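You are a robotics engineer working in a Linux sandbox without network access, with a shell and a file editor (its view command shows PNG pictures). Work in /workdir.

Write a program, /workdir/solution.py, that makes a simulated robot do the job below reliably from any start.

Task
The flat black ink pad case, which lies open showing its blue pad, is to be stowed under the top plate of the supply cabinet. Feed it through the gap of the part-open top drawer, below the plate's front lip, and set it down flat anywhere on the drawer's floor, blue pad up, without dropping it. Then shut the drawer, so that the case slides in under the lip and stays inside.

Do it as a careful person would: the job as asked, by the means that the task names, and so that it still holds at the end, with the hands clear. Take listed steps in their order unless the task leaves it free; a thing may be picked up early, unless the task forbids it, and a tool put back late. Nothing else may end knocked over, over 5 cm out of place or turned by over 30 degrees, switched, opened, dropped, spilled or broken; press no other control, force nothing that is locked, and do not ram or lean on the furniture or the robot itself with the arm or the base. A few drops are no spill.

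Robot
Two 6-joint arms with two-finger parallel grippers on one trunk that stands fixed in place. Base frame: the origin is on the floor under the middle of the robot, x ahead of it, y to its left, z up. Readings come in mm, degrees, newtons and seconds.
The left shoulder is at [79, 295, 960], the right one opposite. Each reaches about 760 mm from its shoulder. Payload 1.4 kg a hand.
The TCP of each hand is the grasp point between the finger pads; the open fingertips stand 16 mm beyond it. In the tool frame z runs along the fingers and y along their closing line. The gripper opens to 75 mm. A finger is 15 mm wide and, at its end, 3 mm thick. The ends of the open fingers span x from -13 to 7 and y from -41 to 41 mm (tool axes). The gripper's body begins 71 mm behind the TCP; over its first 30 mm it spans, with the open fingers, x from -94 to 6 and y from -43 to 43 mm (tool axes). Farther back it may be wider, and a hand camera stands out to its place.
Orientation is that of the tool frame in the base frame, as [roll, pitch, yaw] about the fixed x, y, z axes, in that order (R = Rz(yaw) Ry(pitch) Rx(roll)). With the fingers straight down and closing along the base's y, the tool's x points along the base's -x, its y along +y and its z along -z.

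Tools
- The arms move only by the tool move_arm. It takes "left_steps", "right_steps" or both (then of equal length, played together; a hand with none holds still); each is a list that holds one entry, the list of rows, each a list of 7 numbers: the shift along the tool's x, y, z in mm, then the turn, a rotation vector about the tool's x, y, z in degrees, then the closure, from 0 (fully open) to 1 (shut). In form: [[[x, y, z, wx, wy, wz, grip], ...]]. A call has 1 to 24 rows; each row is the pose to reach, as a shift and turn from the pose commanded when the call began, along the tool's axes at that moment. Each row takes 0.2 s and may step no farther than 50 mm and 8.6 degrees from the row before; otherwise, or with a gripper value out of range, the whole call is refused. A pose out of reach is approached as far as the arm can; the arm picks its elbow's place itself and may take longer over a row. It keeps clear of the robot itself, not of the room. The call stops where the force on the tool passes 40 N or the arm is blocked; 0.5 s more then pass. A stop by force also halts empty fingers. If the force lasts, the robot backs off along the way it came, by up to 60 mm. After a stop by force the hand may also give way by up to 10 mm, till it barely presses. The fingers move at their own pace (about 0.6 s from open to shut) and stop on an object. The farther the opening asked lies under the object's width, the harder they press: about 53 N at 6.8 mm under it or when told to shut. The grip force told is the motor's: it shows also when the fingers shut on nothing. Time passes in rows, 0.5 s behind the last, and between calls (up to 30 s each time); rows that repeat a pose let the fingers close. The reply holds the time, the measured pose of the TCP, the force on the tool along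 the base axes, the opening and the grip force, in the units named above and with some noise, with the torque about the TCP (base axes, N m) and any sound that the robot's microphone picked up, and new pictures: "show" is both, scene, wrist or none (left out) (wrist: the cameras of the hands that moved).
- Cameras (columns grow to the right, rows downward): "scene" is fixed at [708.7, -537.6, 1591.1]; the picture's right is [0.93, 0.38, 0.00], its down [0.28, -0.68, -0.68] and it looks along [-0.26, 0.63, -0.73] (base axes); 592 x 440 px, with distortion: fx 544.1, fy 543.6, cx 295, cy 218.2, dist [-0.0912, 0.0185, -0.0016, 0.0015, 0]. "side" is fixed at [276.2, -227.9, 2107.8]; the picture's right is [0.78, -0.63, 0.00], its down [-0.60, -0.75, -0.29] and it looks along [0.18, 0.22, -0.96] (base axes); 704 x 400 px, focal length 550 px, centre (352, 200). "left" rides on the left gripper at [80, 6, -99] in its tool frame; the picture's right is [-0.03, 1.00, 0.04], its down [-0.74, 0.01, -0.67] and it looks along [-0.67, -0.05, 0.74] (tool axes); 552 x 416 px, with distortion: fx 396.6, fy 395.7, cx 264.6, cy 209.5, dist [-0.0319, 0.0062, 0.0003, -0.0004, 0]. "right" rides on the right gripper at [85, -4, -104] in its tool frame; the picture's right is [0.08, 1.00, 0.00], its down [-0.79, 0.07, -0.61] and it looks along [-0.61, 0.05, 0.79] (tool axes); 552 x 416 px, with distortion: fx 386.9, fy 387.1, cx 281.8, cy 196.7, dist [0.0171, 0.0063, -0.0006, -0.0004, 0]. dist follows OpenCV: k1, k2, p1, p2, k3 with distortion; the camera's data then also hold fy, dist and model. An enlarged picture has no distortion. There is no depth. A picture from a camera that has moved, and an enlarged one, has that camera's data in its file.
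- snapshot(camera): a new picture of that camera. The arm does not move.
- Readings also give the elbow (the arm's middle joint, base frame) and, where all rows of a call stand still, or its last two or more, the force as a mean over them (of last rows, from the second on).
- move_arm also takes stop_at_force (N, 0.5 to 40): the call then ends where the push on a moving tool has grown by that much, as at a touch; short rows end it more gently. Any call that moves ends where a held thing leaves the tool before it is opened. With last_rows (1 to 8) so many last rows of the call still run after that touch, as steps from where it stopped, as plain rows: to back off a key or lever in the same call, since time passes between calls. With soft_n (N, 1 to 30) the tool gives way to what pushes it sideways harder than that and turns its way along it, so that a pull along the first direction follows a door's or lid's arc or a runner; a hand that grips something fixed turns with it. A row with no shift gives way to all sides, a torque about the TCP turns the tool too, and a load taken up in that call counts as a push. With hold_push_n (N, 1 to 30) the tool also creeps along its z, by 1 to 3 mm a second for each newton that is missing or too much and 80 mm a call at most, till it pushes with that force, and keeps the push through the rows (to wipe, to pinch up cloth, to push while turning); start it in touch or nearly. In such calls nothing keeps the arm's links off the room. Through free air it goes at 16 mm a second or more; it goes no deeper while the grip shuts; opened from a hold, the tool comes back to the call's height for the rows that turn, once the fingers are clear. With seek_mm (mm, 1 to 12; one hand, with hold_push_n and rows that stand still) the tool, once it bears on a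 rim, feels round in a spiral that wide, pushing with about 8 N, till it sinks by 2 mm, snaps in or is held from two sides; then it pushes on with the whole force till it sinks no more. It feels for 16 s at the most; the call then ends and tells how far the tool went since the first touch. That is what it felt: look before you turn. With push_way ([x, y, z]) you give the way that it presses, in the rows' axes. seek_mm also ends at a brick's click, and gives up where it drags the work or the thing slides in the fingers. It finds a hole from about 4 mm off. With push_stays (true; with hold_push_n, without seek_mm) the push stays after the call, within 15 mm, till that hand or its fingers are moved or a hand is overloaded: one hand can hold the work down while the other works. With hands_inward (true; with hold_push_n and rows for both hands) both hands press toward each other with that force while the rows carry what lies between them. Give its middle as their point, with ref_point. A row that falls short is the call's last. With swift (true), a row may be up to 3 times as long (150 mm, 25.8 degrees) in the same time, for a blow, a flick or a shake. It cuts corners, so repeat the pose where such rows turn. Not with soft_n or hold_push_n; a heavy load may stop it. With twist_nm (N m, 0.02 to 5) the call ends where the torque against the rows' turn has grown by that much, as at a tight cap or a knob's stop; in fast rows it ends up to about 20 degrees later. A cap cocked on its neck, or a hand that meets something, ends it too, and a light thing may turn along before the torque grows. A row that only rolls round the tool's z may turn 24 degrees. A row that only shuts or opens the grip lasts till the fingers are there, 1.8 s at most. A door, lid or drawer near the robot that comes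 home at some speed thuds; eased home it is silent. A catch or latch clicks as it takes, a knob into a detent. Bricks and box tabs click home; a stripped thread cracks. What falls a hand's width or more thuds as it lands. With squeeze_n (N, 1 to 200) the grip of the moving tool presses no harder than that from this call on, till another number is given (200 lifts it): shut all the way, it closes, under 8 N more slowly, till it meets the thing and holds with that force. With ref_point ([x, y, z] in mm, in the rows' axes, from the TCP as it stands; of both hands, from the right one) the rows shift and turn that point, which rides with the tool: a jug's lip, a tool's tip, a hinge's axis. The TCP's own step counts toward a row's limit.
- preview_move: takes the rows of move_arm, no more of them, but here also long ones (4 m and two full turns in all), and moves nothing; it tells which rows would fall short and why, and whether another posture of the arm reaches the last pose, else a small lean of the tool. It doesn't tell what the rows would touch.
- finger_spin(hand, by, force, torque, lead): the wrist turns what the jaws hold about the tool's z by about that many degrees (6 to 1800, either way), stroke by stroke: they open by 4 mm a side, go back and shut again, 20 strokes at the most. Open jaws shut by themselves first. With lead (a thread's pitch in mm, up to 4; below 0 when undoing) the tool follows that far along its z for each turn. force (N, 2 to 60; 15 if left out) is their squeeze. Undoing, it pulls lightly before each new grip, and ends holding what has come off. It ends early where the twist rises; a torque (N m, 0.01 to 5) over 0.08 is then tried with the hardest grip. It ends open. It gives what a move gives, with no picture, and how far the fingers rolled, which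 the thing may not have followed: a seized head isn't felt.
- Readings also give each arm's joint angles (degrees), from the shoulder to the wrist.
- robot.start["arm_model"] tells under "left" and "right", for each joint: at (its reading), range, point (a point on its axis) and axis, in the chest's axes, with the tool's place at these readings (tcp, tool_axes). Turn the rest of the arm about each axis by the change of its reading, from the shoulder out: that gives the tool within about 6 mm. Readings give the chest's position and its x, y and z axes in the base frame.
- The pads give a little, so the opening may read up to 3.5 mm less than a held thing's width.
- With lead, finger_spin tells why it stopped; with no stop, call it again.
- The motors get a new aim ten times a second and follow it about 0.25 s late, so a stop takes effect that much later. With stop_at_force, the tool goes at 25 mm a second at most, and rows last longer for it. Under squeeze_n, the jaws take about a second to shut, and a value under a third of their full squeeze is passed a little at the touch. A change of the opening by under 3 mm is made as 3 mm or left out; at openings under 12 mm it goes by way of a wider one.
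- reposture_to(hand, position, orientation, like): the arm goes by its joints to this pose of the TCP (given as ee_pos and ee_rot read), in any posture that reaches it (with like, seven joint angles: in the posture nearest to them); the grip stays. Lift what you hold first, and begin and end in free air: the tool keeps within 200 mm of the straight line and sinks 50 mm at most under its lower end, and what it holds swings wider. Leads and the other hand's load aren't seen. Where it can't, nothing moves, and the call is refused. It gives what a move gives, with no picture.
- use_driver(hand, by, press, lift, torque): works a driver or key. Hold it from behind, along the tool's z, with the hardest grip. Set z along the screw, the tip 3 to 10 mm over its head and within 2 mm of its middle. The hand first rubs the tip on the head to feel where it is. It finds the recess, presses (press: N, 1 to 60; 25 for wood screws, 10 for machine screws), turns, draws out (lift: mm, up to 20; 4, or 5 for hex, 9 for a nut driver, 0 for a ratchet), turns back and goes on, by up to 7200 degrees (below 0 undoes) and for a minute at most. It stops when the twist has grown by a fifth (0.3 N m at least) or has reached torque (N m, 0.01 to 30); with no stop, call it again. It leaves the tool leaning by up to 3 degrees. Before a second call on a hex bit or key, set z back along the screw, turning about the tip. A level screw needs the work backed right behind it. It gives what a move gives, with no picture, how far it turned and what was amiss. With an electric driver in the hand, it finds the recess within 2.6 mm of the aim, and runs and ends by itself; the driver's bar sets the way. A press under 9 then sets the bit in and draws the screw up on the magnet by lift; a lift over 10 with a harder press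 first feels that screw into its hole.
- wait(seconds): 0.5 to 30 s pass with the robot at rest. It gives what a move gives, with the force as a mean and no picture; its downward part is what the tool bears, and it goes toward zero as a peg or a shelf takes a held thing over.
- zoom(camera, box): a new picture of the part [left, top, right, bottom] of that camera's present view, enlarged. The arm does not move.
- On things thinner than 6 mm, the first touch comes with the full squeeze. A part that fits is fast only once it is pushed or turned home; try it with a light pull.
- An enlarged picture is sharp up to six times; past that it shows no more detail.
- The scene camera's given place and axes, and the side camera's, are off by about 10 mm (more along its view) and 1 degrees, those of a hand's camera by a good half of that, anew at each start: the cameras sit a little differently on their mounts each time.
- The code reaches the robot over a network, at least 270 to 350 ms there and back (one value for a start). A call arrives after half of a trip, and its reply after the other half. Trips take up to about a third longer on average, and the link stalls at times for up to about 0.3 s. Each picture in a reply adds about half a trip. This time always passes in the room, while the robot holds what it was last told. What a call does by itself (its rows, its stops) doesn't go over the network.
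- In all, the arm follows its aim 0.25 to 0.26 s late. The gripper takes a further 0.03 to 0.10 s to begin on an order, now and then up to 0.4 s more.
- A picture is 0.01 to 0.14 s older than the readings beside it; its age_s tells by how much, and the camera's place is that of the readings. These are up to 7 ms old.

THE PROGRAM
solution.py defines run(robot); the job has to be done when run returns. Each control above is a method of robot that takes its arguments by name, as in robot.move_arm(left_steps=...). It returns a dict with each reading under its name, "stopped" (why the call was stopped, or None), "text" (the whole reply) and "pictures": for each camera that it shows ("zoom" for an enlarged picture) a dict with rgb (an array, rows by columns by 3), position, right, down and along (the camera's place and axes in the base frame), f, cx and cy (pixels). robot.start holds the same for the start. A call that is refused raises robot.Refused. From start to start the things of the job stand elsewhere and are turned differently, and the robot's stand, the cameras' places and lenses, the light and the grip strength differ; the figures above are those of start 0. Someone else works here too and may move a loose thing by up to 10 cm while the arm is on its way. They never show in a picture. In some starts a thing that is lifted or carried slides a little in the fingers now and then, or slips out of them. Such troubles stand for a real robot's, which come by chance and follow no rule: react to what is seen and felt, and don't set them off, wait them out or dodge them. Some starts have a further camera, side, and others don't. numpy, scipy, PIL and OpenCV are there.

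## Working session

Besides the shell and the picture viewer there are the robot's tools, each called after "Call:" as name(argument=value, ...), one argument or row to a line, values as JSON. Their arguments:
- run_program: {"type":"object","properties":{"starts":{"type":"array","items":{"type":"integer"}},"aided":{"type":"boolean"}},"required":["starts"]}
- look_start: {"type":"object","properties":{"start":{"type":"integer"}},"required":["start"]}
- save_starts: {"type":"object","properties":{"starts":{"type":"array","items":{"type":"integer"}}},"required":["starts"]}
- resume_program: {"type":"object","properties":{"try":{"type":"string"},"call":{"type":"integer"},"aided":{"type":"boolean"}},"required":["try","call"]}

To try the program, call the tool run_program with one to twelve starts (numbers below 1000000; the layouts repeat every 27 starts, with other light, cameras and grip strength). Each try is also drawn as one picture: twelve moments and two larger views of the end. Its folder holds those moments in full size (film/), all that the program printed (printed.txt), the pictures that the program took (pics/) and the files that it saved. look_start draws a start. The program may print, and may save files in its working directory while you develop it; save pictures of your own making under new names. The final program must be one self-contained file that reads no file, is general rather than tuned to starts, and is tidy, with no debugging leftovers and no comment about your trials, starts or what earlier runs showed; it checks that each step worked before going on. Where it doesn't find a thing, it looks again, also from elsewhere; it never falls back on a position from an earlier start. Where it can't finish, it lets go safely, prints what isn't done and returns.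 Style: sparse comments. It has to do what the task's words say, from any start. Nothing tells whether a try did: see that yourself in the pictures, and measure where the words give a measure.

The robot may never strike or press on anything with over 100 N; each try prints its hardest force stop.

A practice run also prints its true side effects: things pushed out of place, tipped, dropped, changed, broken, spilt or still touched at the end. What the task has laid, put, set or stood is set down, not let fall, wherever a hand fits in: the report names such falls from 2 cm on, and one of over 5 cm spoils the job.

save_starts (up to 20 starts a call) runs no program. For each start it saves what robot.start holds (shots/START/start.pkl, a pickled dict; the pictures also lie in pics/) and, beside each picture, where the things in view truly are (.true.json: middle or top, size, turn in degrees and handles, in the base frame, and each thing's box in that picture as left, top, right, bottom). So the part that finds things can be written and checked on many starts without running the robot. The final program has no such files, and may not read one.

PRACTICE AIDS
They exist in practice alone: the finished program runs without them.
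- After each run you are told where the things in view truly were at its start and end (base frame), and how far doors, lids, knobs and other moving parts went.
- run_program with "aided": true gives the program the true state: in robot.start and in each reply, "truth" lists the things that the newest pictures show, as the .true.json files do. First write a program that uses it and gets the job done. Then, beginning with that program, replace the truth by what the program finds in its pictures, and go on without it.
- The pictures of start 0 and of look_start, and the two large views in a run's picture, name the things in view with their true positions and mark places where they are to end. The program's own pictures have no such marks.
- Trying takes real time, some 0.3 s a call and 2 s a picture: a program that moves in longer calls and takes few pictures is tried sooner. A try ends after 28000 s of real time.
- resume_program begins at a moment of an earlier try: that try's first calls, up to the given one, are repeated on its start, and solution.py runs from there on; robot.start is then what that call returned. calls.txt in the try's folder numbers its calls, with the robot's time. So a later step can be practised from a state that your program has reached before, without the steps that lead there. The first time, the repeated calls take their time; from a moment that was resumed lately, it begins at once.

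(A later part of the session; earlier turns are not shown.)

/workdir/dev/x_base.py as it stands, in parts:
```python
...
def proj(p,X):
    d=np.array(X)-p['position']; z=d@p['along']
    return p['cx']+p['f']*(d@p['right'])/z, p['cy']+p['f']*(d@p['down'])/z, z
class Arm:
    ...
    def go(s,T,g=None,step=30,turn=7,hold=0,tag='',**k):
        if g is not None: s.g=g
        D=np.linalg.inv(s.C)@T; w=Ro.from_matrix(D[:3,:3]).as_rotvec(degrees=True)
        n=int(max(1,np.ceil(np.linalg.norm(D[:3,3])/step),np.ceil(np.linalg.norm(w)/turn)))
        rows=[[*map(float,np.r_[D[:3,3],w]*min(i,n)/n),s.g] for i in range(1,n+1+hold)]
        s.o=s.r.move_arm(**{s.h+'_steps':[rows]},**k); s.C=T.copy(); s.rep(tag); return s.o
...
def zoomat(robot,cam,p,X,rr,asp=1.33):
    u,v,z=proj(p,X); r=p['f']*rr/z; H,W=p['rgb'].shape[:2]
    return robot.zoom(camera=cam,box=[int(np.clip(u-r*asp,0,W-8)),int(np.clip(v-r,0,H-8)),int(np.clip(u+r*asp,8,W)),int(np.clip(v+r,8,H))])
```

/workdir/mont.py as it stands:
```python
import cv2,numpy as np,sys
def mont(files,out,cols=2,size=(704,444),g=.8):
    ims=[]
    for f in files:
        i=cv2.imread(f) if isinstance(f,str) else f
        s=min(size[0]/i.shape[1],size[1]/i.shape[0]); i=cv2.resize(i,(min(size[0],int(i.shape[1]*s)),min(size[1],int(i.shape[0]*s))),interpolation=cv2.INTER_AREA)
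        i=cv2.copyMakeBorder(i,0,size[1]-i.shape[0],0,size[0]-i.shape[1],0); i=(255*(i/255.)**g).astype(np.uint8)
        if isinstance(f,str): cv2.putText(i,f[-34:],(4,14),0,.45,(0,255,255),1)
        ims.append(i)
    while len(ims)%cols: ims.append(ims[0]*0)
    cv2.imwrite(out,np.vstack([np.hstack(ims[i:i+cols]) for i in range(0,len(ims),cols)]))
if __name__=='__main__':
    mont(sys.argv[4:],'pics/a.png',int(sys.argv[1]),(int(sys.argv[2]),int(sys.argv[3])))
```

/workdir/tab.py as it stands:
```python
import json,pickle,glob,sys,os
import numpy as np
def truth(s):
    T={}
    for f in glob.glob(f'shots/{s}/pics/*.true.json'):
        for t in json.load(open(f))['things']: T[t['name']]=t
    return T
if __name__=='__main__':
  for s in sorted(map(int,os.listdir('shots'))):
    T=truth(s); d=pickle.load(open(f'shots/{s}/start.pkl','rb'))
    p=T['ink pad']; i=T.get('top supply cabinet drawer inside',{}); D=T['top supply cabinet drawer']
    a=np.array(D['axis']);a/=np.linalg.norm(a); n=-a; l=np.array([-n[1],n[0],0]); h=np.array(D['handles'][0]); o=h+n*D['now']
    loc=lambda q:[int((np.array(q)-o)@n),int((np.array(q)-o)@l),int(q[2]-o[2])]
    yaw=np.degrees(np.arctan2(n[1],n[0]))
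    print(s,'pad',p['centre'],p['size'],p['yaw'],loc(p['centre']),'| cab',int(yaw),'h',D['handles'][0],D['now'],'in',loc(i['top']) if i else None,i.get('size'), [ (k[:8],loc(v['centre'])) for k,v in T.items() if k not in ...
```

Call:
run_program(
  starts=[5],
  aided=true,
)

```text
start 5: the program ran to its end; ended at 48 s after 46 calls; force stops 0; side effects: none; picture: runs/010_start5/film.png
truly, at the start (base frame, mm): ink pad middle [476.0, 168.0, 902.0], turned -93.0 degrees; top supply cabinet drawer inside top [632.0, -20.0, 756.0], turned -49.0 degrees; top supply cabinet drawer middle [582.0, -63.0, 775.0], slid to 194.8 (shut 0.0, open 475.0); roll of clear tape middle [510.0, 92.0, 768.0], turned 81.0 degrees
truly, at the end (base frame, mm): ink pad middle [476.0, 168.0, 902.0], turned -93.0 degrees; top supply cabinet drawer inside top [632.0, -20.0, 756.0], turned -49.0 degrees; top supply cabinet drawer middle [582.0, -63.0, 775.0], slid to 194.8 (shut 0.0, open 475.0); roll of clear tape middle [510.0, 92.0, 768.0], turned 81.0 degrees
truly, parts that move: top supply cabinet drawer slides from 0 (shut) to 475 (open) mm: 194.8 at the start, 194.8 to 194.8 on the way, 194.8 at the end
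8 pos [ 344.  -283.6  971.6] err [ 1.3  1.4 -1.3] [-0.1  0.3 -0.2] F [3.2, 0.7, 0.2] w 0.0 40.1 None
[0, 0, -1] t 35.9 pos [ 343.7 -283.8  970.1] err [ 1.   1.2 -0.8] [-0.1  0.3 -0.2] F [3.2, 2.0, 2.1] w 0.0 39.5 None
[0, 0, -1] t 36.9 pos [ 342.7 -284.   967.6] err [-0.   1.  -1.3] [-0.2  0.5 -0.2] F [4.6, 0.3, 1.6] w 0.0 40.1 None
[0, 0, -1] t 38.0 pos [ 343.  -284.2  966.9] err [ 0.3  0.8 -0. ] [-0.1  0.3 -0.2] F [3.3, 2.2, 1.5] w 0.0 39.8 None
[0, 0, -1] t 39.0 pos [ 342.8 -284.2  964.1] err [ 0.1  0.8 -0.8] [-0.1  0.3 -0.1] F [2.8, 0.4, -0.3] w 0.0 40.2 None
[0, 0, -1] t 40.1 pos [ 342.9 -284.2  963. ] err [0.2 0.8 0.1] [-0.1  0.3 -0.1] F [2.5, 1.1, 2.3] w 0.0 40.3 None
[0, 0, 1] t 41.1 pos [ 342.9 -284.1  963.1] err [ 0.2  0.9 -1.8] [-0.1  0.3 -0.1] F [0.8, 1.5, -0.4] w 0.0 40.9 None
[0, 0, 1] t 42.2 pos [ 341.5 -284.2  963. ] err [-1.2  0.8 -3.9] [-0.2  0.6 -0.1] F [-0.4, -0.4, -1.9] w 0.0 40.1 None
[0, 0, 1] t 43.2 pos [ 341.4 -284.6  965.1] err [-1.3  0.4 -3.8] [-0.2  0.6 -0.1] F [-1.0, -0.1, -2.0] w 0.0 40.0 None
[0, 0, 1] t 44.2 pos [ 341.6 -284.8  966.8] err [-1.1  0.2 -4.1] [-0.2  0.6 -0.1] F [0.0, 0.5, -2.0] w 0.0 39.6 None
[0, 0, 1] t 45.3 pos [ 341.7 -284.4  968.4] err [-1.   0.6 -4.5] [-0.2  0.6 -0.1] F [-0.1, 0.6, -2.2] w 0.0 40.3 None
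[0, 0, 1] t 46.3 pos [ 341.4 -284.9  970.7] err [-1.3  0.1 -4.2] [-0.2  0.8 -0.1] F [-0.4, 0.2, -2.9] w 0.0 40.0 None
[0, 0, 1] t 47.4 pos [ 341.4 -284.6  972. ] err [-1.3  0.4 -4.9] [-0.2  0.8 -0.1] F [-0.6, 0.1, -2.0] w 0.0 39.5 None
{'stopped': None, 'text': "right hand would fall short: row 2 (row 2: the arm would meet the robot's body; short by 655.0 mm and 0.0 degrees; no clear posture reaches the last pose from here)", 'right hand would fall short': "row 2 (row 2: the arm would meet the robot's body; short by 655.0 mm and 0.0 degrees; no clear posture reaches the last pose from here)", 'truth': [{'name': 'ink pad', 'centre': [476.0, 168.0, 902.0], 'size': [110.0, 144.0, 16.0], 'yaw': -93.0, 'tilt': 0, 'foot_top_z': [894.0, 910.0]}, {'name': 'top supply cabinet drawer inside', 'top': [632.0, -20.0, 756.0], 'size': [511.0, 486.0], 'yaw': -49.0}, {'name': 'top supply cabinet drawer', 'centre': [582.0, -63.0, 775.0], 'handles': [[396.0, -222.0, 792.0]], 'moves': 'slides', 'axis': [-0.76, -0.65, 0.0], 'now': 194.8, 'shut_open': [0.0, 475.0]}, {'name': 'roll of clear tape', 'centre': [510.0, 92.0, 768.0], 'size': [106.0, 106.0, 24.0], 'yaw': 81.0, 'tilt': 0, 'foot_top_z': [756.0, 780.0]}], 'pictures': {}}
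```

```bash
cd /workdir; d=$(ls -d runs/*_start5|tail -1); python3 mont.py 2 704 400 $d/pics/*zoom.png
```

```text
(no output)
```

View /workdir/pics/a.png

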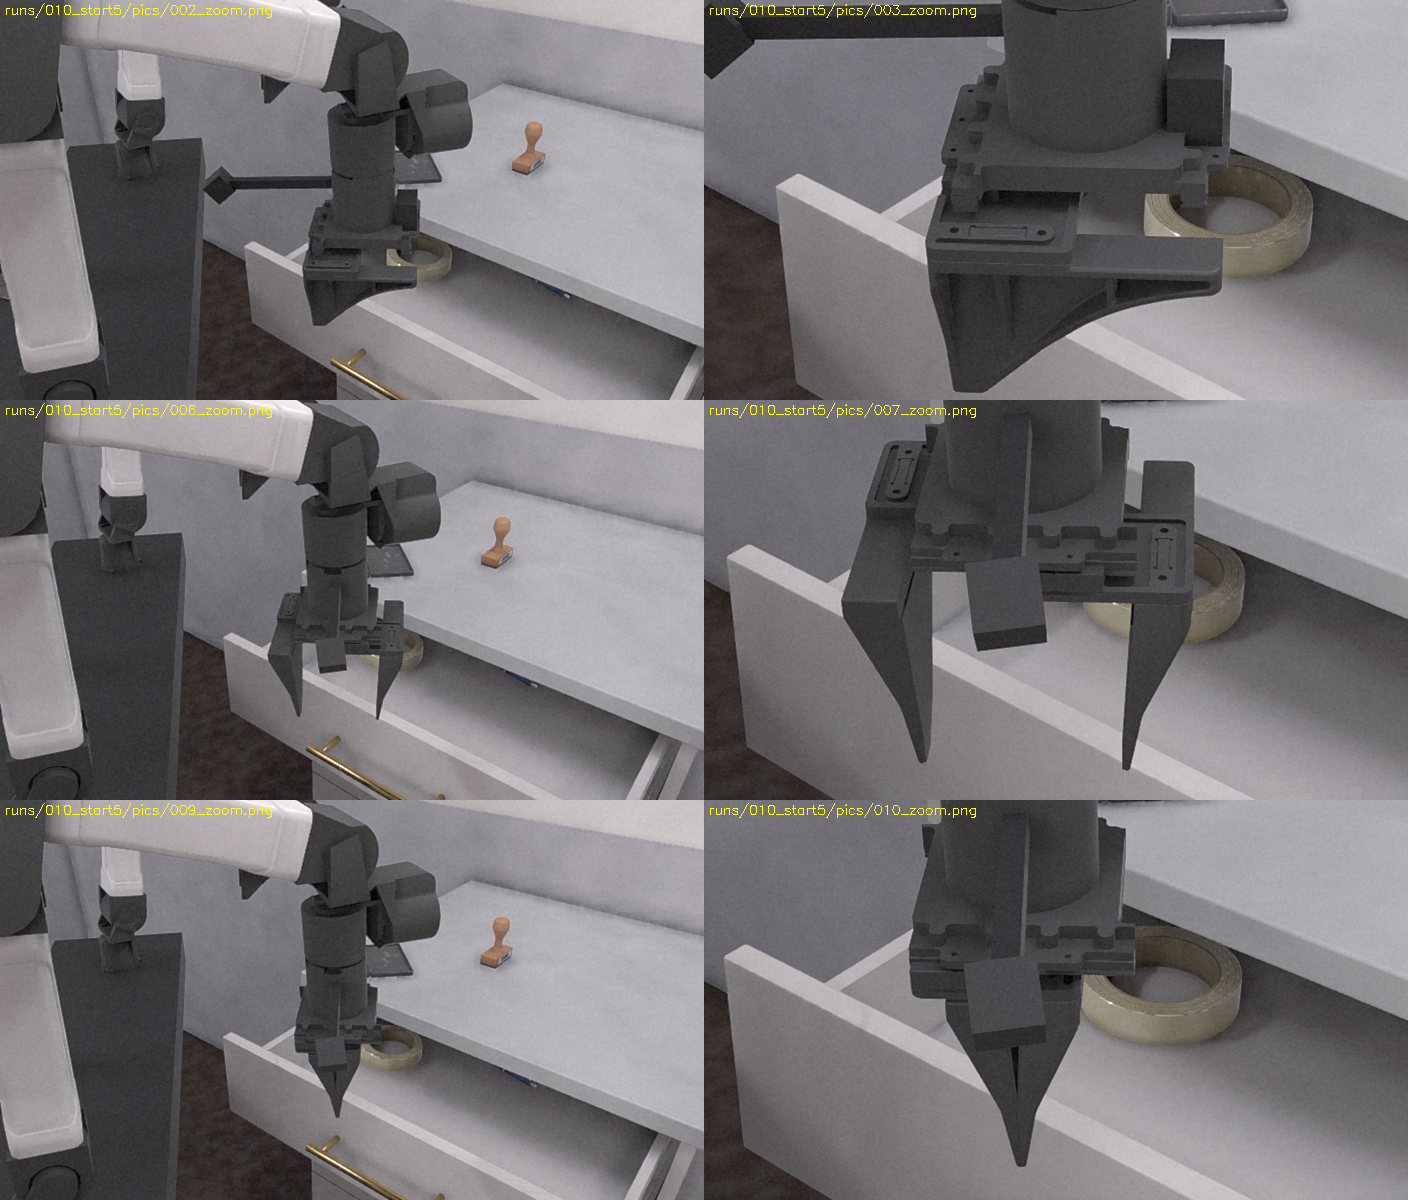

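```bash
cd /workdir; cat > dev/util.py <<'E'
import sys; sys.path.insert(0,'/workdir')
import pickle,numpy as np,cv2,json,glob
from tab import truth
from mont import mont
from scipy.spatial.transform import Rotation as Ro
np.set_printoptions(suppress=True,precision=1,linewidth=170)
def load(s): return pickle.load(open(f'/workdir/shots/{s}/start.pkl','rb'))
def true_cab(T):
    D=T['top supply cabinet drawer'];a=np.array(D['axis']);n=-a/np.linalg.norm(a)
    M=np.eye(4);M[:3,0]=n;M[:3,1]=[-n[1],n[0],0];M[:3,3]=np.array(D['handles'][0])+n*D['now'];return M,D['now']
def true_case(T):
    p=T['ink pad'];M=np.eye(4);M[:3,:3]=Ro.from_euler('z',p['yaw'],degrees=True).as_matrix();M[:3,3]=np.array(p['centre'])-[0,0,8];return M
def prj(p,X):
    R=np.array([p['right'],p['down'],p['along']]);c=(X-p['position'])@R.T;x=c[...,0]/c[...,2];y=c[...,1]/c[...,2]
    k=p.get('dist',np.zeros(5));r=x*x+y*y;g=1+k[0]*r+k[1]*r*r
    return np.stack([p['f']*(x*g+2*k[2]*x*y+k[3]*(r+2*x*x))+p['cx'],p.get('fy',p['f'])*(y*g+k[2]*(r+2*y*y)+2*k[3]*x*y)+p['cy']],-1)
E
cat > dev/m1.py <<'E'
from util import *
import collections
print(collections.Counter((c,p.get('model'),len(p.get('dist',[])),p['rgb'].shape) for s in range(100) for c,p in load(s)['pictures'].items()))
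def rect(s,cam,ax,val,r0,r1,sc=1.):
    p=load(s)['pictures'][cam];M,o=true_cab(truth(s))
    a=np.arange(r0[0],r0[1],sc*np.sign(r0[1]-r0[0]));b=np.arange(r1[0],r1[1],sc*np.sign(r1[1]-r1[0]));A,B=np.meshgrid(a,b)
    X=np.zeros(A.shape+(3,));X[...,ax[0]]=A;X[...,ax[1]]=B;X[...,ax[2]]=val
    uv=prj(p,X@M[:3,:3].T+M[:3,3]).astype(np.float32)-.5
    im=cv2.remap(p['rgb'][...,::-1].copy(),uv[...,0],uv[...,1],cv2.INTER_CUBIC)
    for i,v in enumerate(a):
        if v%50==0: cv2.line(im,(i,0),(i,8),(0,255,255));cv2.putText(im,str(int(v)),(i-12,20),0,.35,(0,255,255))
    for i,v in enumerate(b):
        if v%50==0: cv2.line(im,(0,i),(8,i),(0,255,255));cv2.putText(im,str(int(v)),(10,i+3),0,.35,(0,255,255))
    print(s,o,(p['position']-M[:3,3])@M[:3,:3]);return im
mont([rect(15,'side',(0,1,2),101,(-280,680),(360,-360)),np.vstack([rect(19,'side',(0,2,1),-300,(-230,250),(140,-100),.5),rect(3,'side',(1,2,0),-165,(480,-480),(130,-110))])],'/workdir/pics/a.png',2,(960,720))
E
cd dev; python3 m1.py
```

```text
Counter({('scene', 'radial', 5, (440, 592, 3)): 100, ('right', 'radial', 5, (416, 552, 3)): 100, ('left', 'radial', 5, (416, 552, 3)): 100, ('side', None, 0, (400, 704, 3)): 100})Traceback (most recent call last):
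  File "/workdir/dev/m1.py", line 15, in <module>
    mont([rect(15,'side',(0,1,2),101,(-280,680),(360,-360)),np.vstack([rect(19,'side',(0,2,1),-300,(-230,250),(140,-100),.5),rect(3,'side',(1,2,0),-165,(480,-480),(130,-110))])],'/workdir/pics/a.png',2,(960,720))
          ~~~~^^^^^^^^^^^^^^^^^^^^^^^^^^^^^^^^^^^^^^^^^^^^^
  File "/workdir/dev/m1.py", line 5, in rect
    p=load(s)['pictures'][cam];M,o=true_cab(truth(s))
                                   ~~~~~~~~^^^^^^^^^^
  File "/workdir/dev/util.py", line 9, in true_cab
    D=T['top supply cabinet drawer'];a=np.array(D['axis']);n=-a/np.linalg.norm(a)
      ~^^^^^^^^^^^^^^^^^^^^^^^^^^^^^
KeyError: 'top supply cabinet drawer'
```

View /workdir/pics/a.png

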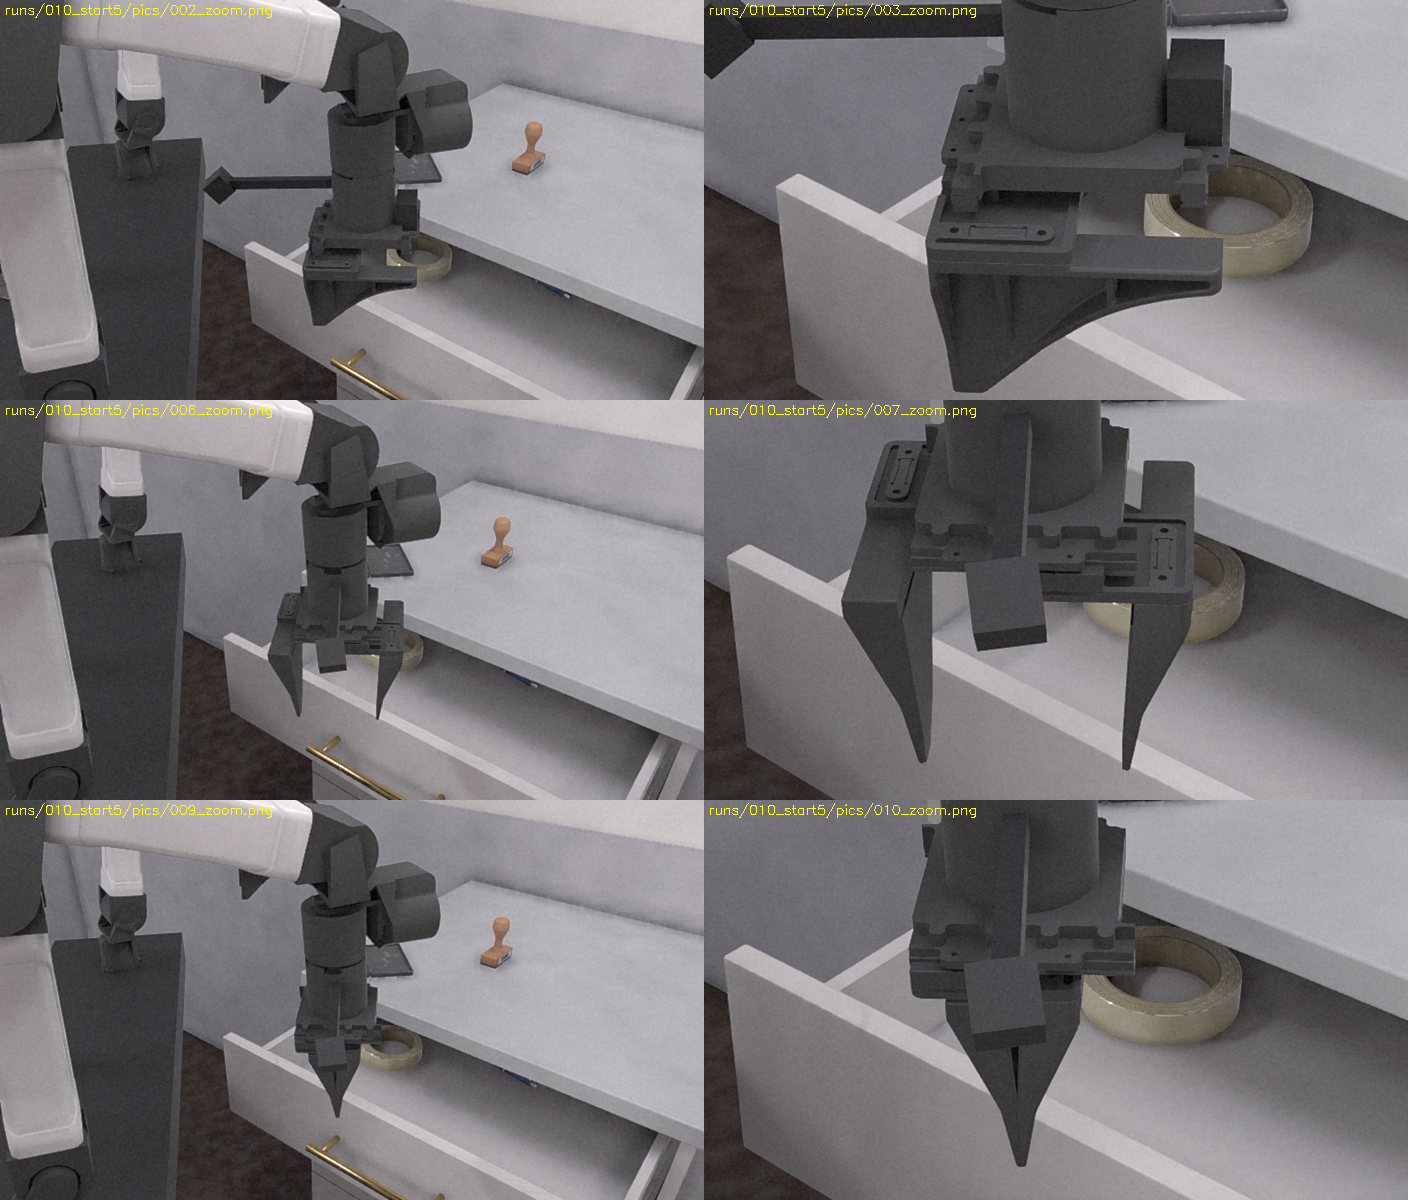

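```bash
cd /workdir; sed -i "s#glob.glob(f'shots#glob.glob(f'/workdir/shots#" tab.py; cd dev; python3 m1.py | tail -3
```

```text
15 215.9 [ -17.6  -68.1 1361.2]
19 175.1 [-106.4 -908.4  364.8]
3 198.8 [-782.1 -196.   384.8]
```

View /workdir/pics/a.png

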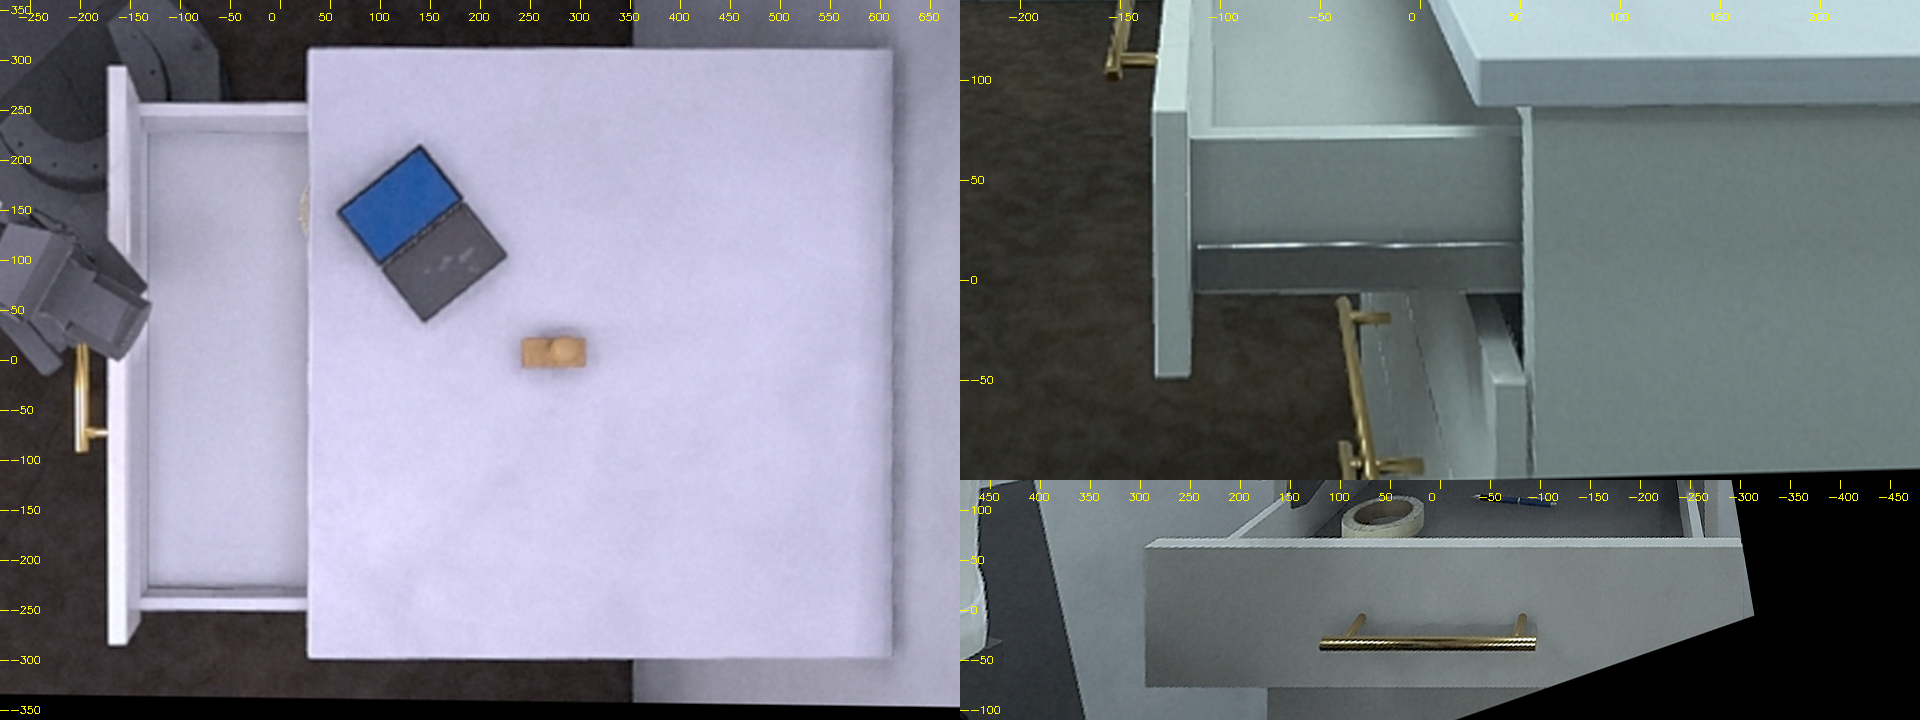

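```bash
cd /workdir/dev; cat > p0_head.py <<'E'
"""Stow the open ink pad case in the part-open top drawer, then shut the drawer.

Lengths are in mm and angles in degrees; poses are 4 x 4 matrices.
Cabinet frame: origin on the middle of the top plate's upper front edge, x into the cabinet, z up.
Case frame: origin under the middle of the hinge, x along it, y toward the lid, z up.
"""
import itertools

import cv2
import numpy as np
from scipy import ndimage
from scipy.spatial.transform import Rotation


class Trouble(Exception):
    """A step did not work."""


# ---------------------------------------------------------------- geometry

def rot(axes, angles):
    return Rotation.from_euler(axes, angles, degrees=True).as_matrix()


def turn_of(R):
    return Rotation.from_matrix(R).as_rotvec(degrees=True)


def turned(w):
    return Rotation.from_rotvec(w, degrees=True).as_matrix()


def pose(R=np.eye(3), p=(0, 0, 0)):
    R, p = np.asarray(R, float), np.asarray(p, float)
    T = np.zeros(np.broadcast_shapes(R.shape[:-2], p.shape[:-1]) + (4, 4))
    T[..., :3, :3], T[..., :3, 3], T[..., 3, 3] = R, p, 1
    return T


def shift(x=0, y=0, z=0):
    return pose(p=np.stack(np.broadcast_arrays(x, y, z), -1))


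def flat(x, y, z, yaw):
    return pose(rot('z', yaw), (x, y, z))


def yaw_of(T):
    return np.degrees(np.arctan2(T[..., 1, 0] - T[..., 0, 1], T[..., 0, 0] + T[..., 1, 1]))


def tilt_of(T):
    return np.degrees(np.arccos(np.clip(T[..., 2, 2], -1, 1)))


def wrap(angle):
    return (angle + 180) % 360 - 180


def apply(T, points):
    return np.asarray(points, float) @ np.swapaxes(T[..., :3, :3], -1, -2) + (
        T[..., :3, 3] if np.ndim(points) == 1 else T[..., None, :3, 3])


def unit(v):
    return v / np.maximum(np.linalg.norm(v, axis=-1, keepdims=True), 1e-9)


def box(x0, x1, y0, y1, z0, z1):
    return [[x0, y0, z0], [x1, y1, z1]]


inv = np.linalg.inv
norm = np.linalg.norm


E
cat > p1_view.py <<'E'
# ---------------------------------------------------------------- pictures

class View:
    """A picture with its camera; `hidden` marks pixels that the robot may cover."""

    def __init__(self, picture):
        axes = np.array([picture[k] for k in ('right', 'down', 'along')], float).T
        self.T = pose(Rotation.from_matrix(axes).as_matrix(), picture['position'])
        self.f = np.array([picture['f'], picture.get('fy', picture['f'])], float)
        self.c = np.array([picture['cx'], picture['cy']]) - 0.5
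        self.dist = np.zeros(5) if picture.get('dist') is None else np.array(picture['dist'], float)
        self.rgb = np.asarray(picture['rgb'])
        self.size = np.array(self.rgb.shape[1::-1])
        self.log = np.log(cv2.GaussianBlur(self.rgb.astype(np.float32), (0, 0), 0.8) + 12)
        self.root = np.exp(self.log * 0.7) / 22
        self.hidden = np.zeros(self.rgb.shape[:2], np.uint8)

    def pixels(self, local):
        """Pixels of points that are given in the camera's frame."""
        z = np.maximum(local[..., 2], 1.0)
        x, y = np.clip(local[..., 0] / z, -30, 30), np.clip(local[..., 1] / z, -30, 30)
        k1, k2, p1, p2, k3 = self.dist
        r = x * x + y * y
        near = r < 1.5
        g = 1 + near * r * (k1 + r * (k2 + r * k3))
        return self.c + self.f * np.stack([x * g + near * (2 * p1 * x * y + p2 * (r + 2 * x * x)),
                                           y * g + near * (2 * p2 * x * y + p1 * (r + 2 * y * y))], -1)

    def project(self, points):
        return self.pixels(apply(inv(self.T), points))

    def rays(self, uv):
        K = np.array([[self.f[0], 0, self.c[0]], [0, self.f[1], self.c[1]], [0, 0, 1]])
        xy = cv2.undistortPoints(np.array(uv, float).reshape(-1, 1, 2), K, self.dist)[:, 0]
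        return np.c_[xy, np.ones(len(xy))]

    def sees(self, uv, margin=3):
        inside = ((uv > margin) & (uv < self.size - 1 - margin)).all(-1)
        ij = np.clip(uv, 0, self.size - 1).astype(int)
        return inside & (self.hidden[ij[..., 1], ij[..., 0]] == 0)

    def hide(self, parts, rim):
        """Marks convex parts (corner points in the base frame), grown by `rim` mm."""
        for corners in parts:
            local = apply(inv(self.T), corners)
            local = local[local[:, 2] > 15]
            if len(local) > 2:
                hull = cv2.convexHull(self.pixels(local).astype(np.int32))
                cv2.fillConvexPoly(self.hidden, hull, 1)
                width = int(np.clip(2 * rim * self.f[0] / local[:, 2].mean(), 1, 200))
                cv2.polylines(self.hidden, [hull], True, 1, width)


def sample(image, uv):
    uv = np.asarray(uv, np.float32)
    grid = uv.reshape(len(uv), -1, 2)
    out = cv2.remap(image, grid, None, cv2.INTER_LINEAR, borderMode=cv2.BORDER_REPLICATE)
    return out.reshape(uv.shape[:-1] + image.shape[2:])


def blocked(eye, points, boxes):
    """Which points lie behind one of the boxes, as seen from the eye."""
    way = (eye - points)[:, None]
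    way = np.where(np.abs(way) < 1e-6, 1e-6, way)
    a = (boxes[:, 0] + 0.2 - points[:, None]) / way
    b = (boxes[:, 1] - 0.2 - points[:, None]) / way
    enter, leave = np.minimum(a, b).max(-1), np.maximum(a, b).min(-1)
    return ((enter < leave) & (leave > 0) & (enter < 1)).any(1)


def box_edges(boxes, eye, step, skip=0.0):
    """Points on the edges that the eye sees, their directions, their boxes and whether they are outline."""
    rows = []
    for k, b in enumerate(boxes):
        facing = np.array([eye < b[0], eye > b[1]])
        for a, i, j in itertools.product(range(3), (0, 1), (0, 1)):
            u, v = (a + 1) % 3, (a + 2) % 3
            length = b[1, a] - b[0, a] - 2 * skip
            if length >= step and (facing[i, u] or facing[j, v]):
                n = int(length / step)
                row = np.zeros((n, 8))
                row[:, a] = b[0, a] + skip + (np.arange(n) + 0.5) * length / n
                row[:, u], row[:, v], row[:, 3 + a] = b[i, u], b[j, v], 1
                row[:, 6:] = k, facing[i, u] != facing[j, v]
                rows.append(row)
    rows = np.vstack(rows)
    rows = rows[~blocked(eye, rows[:, :3], boxes)]
    return rows[:, :3], rows[:, 3:6], rows[:, 6].astype(int), rows[:, 7] > 0


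def edge_normals(view, T, points, ways):
    uv = view.pixels(apply(T, points))
    along = unit(view.pixels(apply(T, points + ways)) - uv)
    return uv, along[:, ::-1] * (1, -1)


def slopes(image, uv, normal, reach):
    """The picture's slope across each edge point, from -reach to reach pixels."""
    across = np.arange(-reach - 1, reach + 2)[None, :, None, None] * normal[:, None, None]
    along = np.arange(-3, 4, 1.5)[None, None, :, None] * (normal[:, ::-1] * (1, -1))[:, None, None]
    profile = sample(image, uv[:, None, None] + across + along).mean(2)
    return (profile[:, 2:] - profile[:, :-2]) / 2


def nearest_peak(strength, least):
    """Offset of the best peak in each row, preferring near ones, and its weight."""
    reach = strength.shape[1] // 2
    left, mid, right = strength[:, :-2], strength[:, 1:-1], strength[:, 2:]
    offsets = np.arange(-reach + 1, reach)
    peak = (mid >= left) & (mid > right) & (mid > least)
    merit = peak * np.sqrt(np.clip(mid, 0, 8 * least)) * np.exp(-(offsets / reach) ** 2)
    rows, k = np.arange(len(mid)), merit.argmax(1)
    a, b, c = left[rows, k], mid[rows, k], right[rows, k]
    fine = np.clip(0.5 * (c - a) / np.maximum(2 * b - a - c, 1e-6), -0.5, 0.5)
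    return offsets[k] + fine, peak[rows, k] * np.clip(b / (3 * least), 0, 1)


E
cat > cal_cab.py <<'E'
from util import *
exec(open('p0_head.py').read()+open('p1_view.py').read())
names='pd pw pt f0 f1 fw fz0 fz1 s0 s1 sz1 sz0 b0 bw'.split()
P0=np.array([585,305,25,13,31,298,-161,-28,256,268,-50,-150,31,300.])
def boxes(P,o):
    pd,pw,pt,f0,f1,fw,fz0,fz1,s0,s1,sz1,sz0,b0,bw=P
    return np.array([box(0,pd,-pw,pw,-pt,0),box(f0-o,f1-o,-fw,fw,fz0,fz1),box(f1-o,b0,s0,s1,sz0,sz1),box(f1-o,b0,-s1,-s0,sz0,sz1),
      box(b0,pd-5,-bw,-bw+18,-700,-pt),box(b0,pd-5,bw-18,bw,-700,-pt),box(f0,f1,-fw,fw,-700,fz0-3),box(f1-o-1,500,-s0-1,s0+1,sz0,-138),box(b0+1,pd-6,-bw+1,bw-1,-701,-pt+1)])
data=[]
for s in range(100):
    M,o=true_cab(truth(s));d=load(s)
    for c in('scene','side'):
        v=View(d['pictures'][c]);data.append([v,M@shift(22,0,101.3),o,np.zeros(6),s,c])
def Tof(D,x): return inv(D[0].T)@D[1]@pose(turned(x[3:]),x[:3])
P=P0.copy()
for D in data:
    v=D[0];T=Tof(D,D[3]);p,w,k,ol=box_edges(boxes(P,D[2]),inv(T)[:3,3],15);m=k<4;uv,n=edge_normals(v,T,p[m],w[m]);m=v.sees(uv,15);uv,n=uv[m],n[m]
    g=v.root.mean(2);gx=cv2.Sobel(cv2.GaussianBlur(g,(0,0),1),-1,1,0)/8;gy=cv2.Sobel(cv2.GaussianBlur(g,(0,0),1),-1,0,1)/8
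    S=np.array(list(itertools.product(range(-26,27),repeat=2)))
    U=uv[None]+S[:,None];sc=np.minimum(np.abs(sample(gx,U)*n[:,0]+sample(gy,U)*n[:,1]),.03).mean(1);b=S[sc.argmax()]
    D[3][:3]=T[:3,:3].T@np.r_[b*T[2,3]/v.f[0],0]
for it,reach in enumerate([7,6,5,5,4,4,3,3,3,3,3,3]):
    A=np.eye(len(P))/100;B=(P0-P)/100;rs=[]
    for D in data:
        v=D[0];T=Tof(D,D[3]);eye=inv(T)[:3,3];bx=boxes(P,D[2]);p,w,k,ol=box_edges(bx,eye,12);uv,n=edge_normals(v,T,p,w);m=v.sees(uv,6)&(k<7)&(p[:,2]>-400)&((p[:,0]<560));p,w,k,uv,n=p[m],w[m],k[m],uv[m],n[m]
        r,wt=nearest_peak(np.abs(slopes(v.root.mean(2),uv,n,reach)),.008);wt=wt/(1+(r/(reach/5))**2)**2
        J=np.array([((v.pixels(apply(Tof(D,D[3]+e*.01),p))-uv)*n).sum(1)/.01 for e in np.eye(6)]).T
        t=(p-bx[k,0])/(bx[k,1]-bx[k,0]);K=[]
        for e in np.eye(len(P)):
            b2=boxes(P+e*.1,D[2]);K.append(((v.pixels(apply(T,b2[k,0]+t*(b2[k,1]-b2[k,0])))-uv)*n).sum(1)/.1)
        K=np.array(K).T;pr=np.diag([1/400]*3+[1.]*3);H=J.T@(J*wt[:,None])+pr;gr=J.T@(wt*r)-pr@D[3];C=J.T@(K*wt[:,None])
        A+=K.T@(K*wt[:,None])-C.T@np.linalg.solve(H,C);B+=K.T@(wt*r)-C.T@np.linalg.solve(H,gr);D[3]=D[3]+np.linalg.solve(H,gr);rs.append(wt.mean())
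        if it==11 and (D[4],D[5]) in((1,'scene'),(11,'scene'),(19,'side'),(6,'side')):
            im=cv2.resize(v.rgb[...,::-1],None,fx=2,fy=2)
            for q,ww in zip(uv,wt):cv2.circle(im,tuple((q*2+1).astype(int)),1,(0,255,0) if ww>.3 else (0,0,255),-1)
            D.append(im)
    if it>1:P=P+np.linalg.solve(A,B)
    if it%3==2:print(np.mean(rs).round(3),dict(zip(names,P.round(1).tolist())))
X=np.array([D[3] for D in data]);print(np.median(X,0),X.std(0))
mont([D[6] for D in data if len(D)>6],'/workdir/pics/a.png',2,(800,520))
E
time python3 cal_cab.py
```

```text
0.501 {'pd': 585.0, 'pw': 305.0, 'pt': 24.2, 'f0': 12.3, 'f1': 30.1, 'fw': 297.3, 'fz0': -163.0, 'fz1': -28.6, 's0': 255.8, 's1': 267.7, 'sz1': -50.2, 'sz0': -148.3, 'b0': 30.2, 'bw': 298.9}
0.523 {'pd': 585.0, 'pw': 306.5, 'pt': 23.8, 'f0': 11.2, 'f1': 28.9, 'fw': 298.0, 'fz0': -167.6, 'fz1': -29.4, 's0': 257.0, 's1': 268.8, 'sz1': -50.5, 'sz0': -146.8, 'b0': 29.1, 'bw': 299.5}
0.552 {'pd': 585.0, 'pw': 306.8, 'pt': 23.8, 'f0': 10.9, 'f1': 28.7, 'fw': 298.1, 'fz0': -168.5, 'fz1': -29.5, 's0': 257.6, 's1': 269.3, 'sz1': -50.4, 'sz0': -145.9, 'b0': 29.0, 'bw': 299.6}
0.582 {'pd': 585.0, 'pw': 306.6, 'pt': 23.8, 'f0': 11.0, 'f1': 28.7, 'fw': 297.7, 'fz0': -168.7, 'fz1': -29.7, 's0': 257.5, 's1': 269.3, 'sz1': -50.7, 'sz0': -144.7, 'b0': 29.1, 'bw': 299.4}
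[ 4.2 -1.8  0.2 -0.   0.  -0.1] [9.5 9.9 9.5 0.5 0.5 0.5]
real	0m27.272s
user	0m26.684s
sys	0m1.502s
```

View /workdir/pics/a.png

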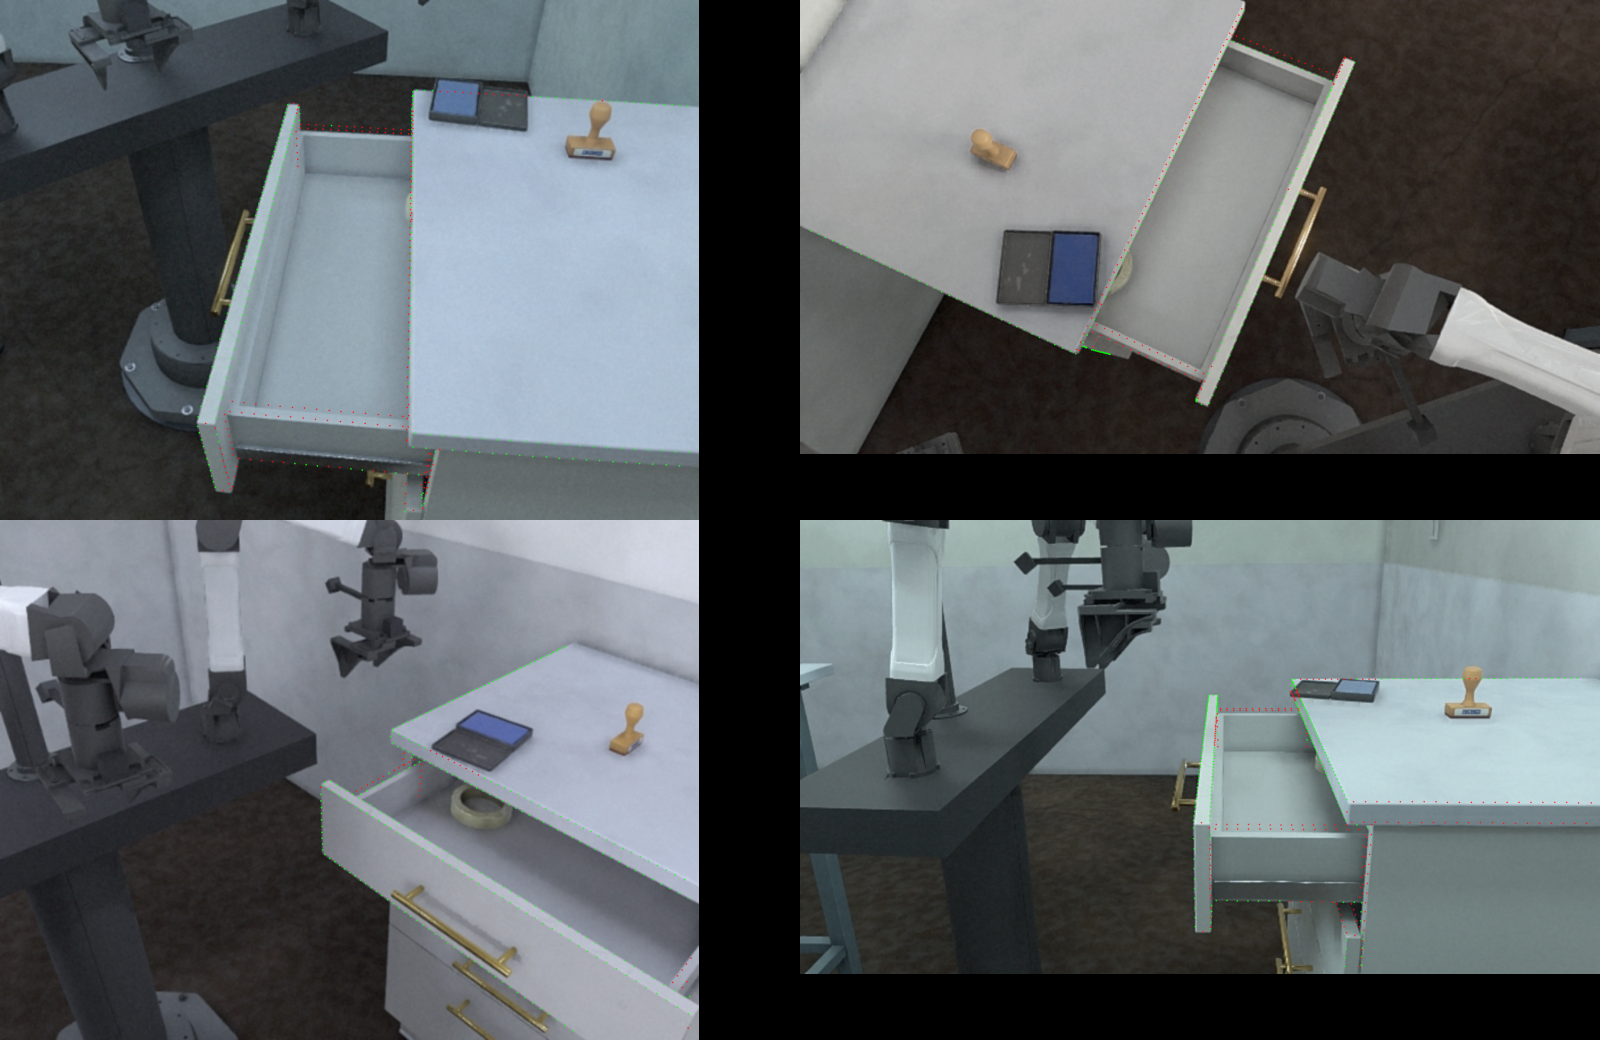

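```bash
cd /workdir/dev; sed -i 's/P0=np.array(.*/P0=np.array([585,307,24,11,29,298,-169,-29.5,256,268,-66,-147,29,299.5,41]);names+=["w1"]/; s/b0,bw=P/b0,bw,w1=P/; s/box(f0,f1,-fw,fw,-700,fz0-3),/box(f0,f1,-fw,fw,-700,fz0-3),box(f1-o-1,w1-o,-s0,s0,sz0,sz1),/; s/(k<7)/(k<8)/; s/shift(22,0,101.3)/shift(25,0,101.3)/; s/7,6,5,5,4,4,3,3,3,3,3,3/7,6,5,5,4,4,3,3,3,3,3,3,3,3,3,3,3,3/; s/it==11/it==17/; s/(800,520)/(700,450)/' cal_cab.py; python3 cal_cab.py | tail -3
```

```text
0.65 {'pd': 585.0, 'pw': 306.6, 'pt': 23.8, 'f0': 10.6, 'f1': 28.3, 'fw': 297.1, 'fz0': -168.4, 'fz1': -29.5, 's0': 254.3, 's1': 266.9, 'sz1': -60.3, 'sz0': -146.1, 'b0': 29.7, 'bw': 299.0, 'w1': 40.3}
0.656 {'pd': 585.0, 'pw': 306.5, 'pt': 23.8, 'f0': 10.7, 'f1': 28.4, 'fw': 297.1, 'fz0': -168.4, 'fz1': -29.5, 's0': 254.2, 's1': 266.8, 'sz1': -60.3, 'sz0': -145.9, 'b0': 30.0, 'bw': 299.0, 'w1': 40.4}
[ 1.2 -1.6  1.1 -0.  -0.  -0.1] [ 9.7 10.2 10.2  0.5  0.5  0.5]
```

```bash
cd /workdir; cat dev/x_base.py - > solution.py <<'E'
def run(robot):
    out=[]
    a=Arm(robot,'left')
    def pad(o):
        t=[t for t in o['truth'] if t['name']=='ink pad']; return t[0] if t else None
    t=pad(robot.start);K=pose(rot('z',t['yaw']),np.array(t['centre'])-[0,0,8])
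    for c in('scene','side'): out.append((c,robot.start,zoomat(robot,c,robot.start['pictures'][c],t['centre'],95)))
    def tool(pt,yaw,lean,up=0):
        R=rot('z',yaw)@rot('y',180-lean);return pose(R,pt-R@[4,0,16]+[0,0,up])
    az=np.degrees(np.arctan2(K[1,3]-300,K[0,3]-60))
    yaw=t['yaw']-90;sg=-1
    if abs((yaw-az+180)%360-180)>90: yaw+=180;sg=1
    pt=(K@[55*sg,16,0,1])[:3]
    for lean,up,g in((35,90,0),(20,50,0),(20,30,.5)):
        o=a.go(tool(pt,yaw,lean,up),g=g,show='wrist',hold=2,tag='hover');out.append(('w',o,o))
    out.append(('wz',o,robot.zoom(camera='left',box=[130,50,430,275])))
    o=a.go(tool(pt,yaw,20,-25),stop_at_force=8,show='wrist',step=5,tag='touch');out.append(('w',o,o));print(o['text'][-330:])
    a.C=a.M();o=a.go(a.C,tag='still')
    o=a.go(a.C,g=1,hold=4,show='both',tag='shut');out.append(('w',o,o));print(pad(o))
    T=a.C.copy();T[2,3]+=30
    o=a.go(T,step=5,show='both',tag='lift');out.append(('w',o,o));print(pad(o))
    out.append(('scene',o,zoomat(robot,'scene',robot.start['pictures']['scene'],pt,70)))
    robot.wait(seconds=20)
    o=a.go(T,show='both',tag='wait');out.append(('w',o,o));print(pad(o))
    T[2,3]-=28
    o=a.go(T,step=3,show='both',tag='down');print(pad(o))
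    o=a.go(T,g=.7,hold=3)
    T[2,3]+=40
    o=a.go(T,show='both');print(pad(o))
    pickle.dump(out,open('z.pkl','wb'))
E
```

```text
(no output)
```

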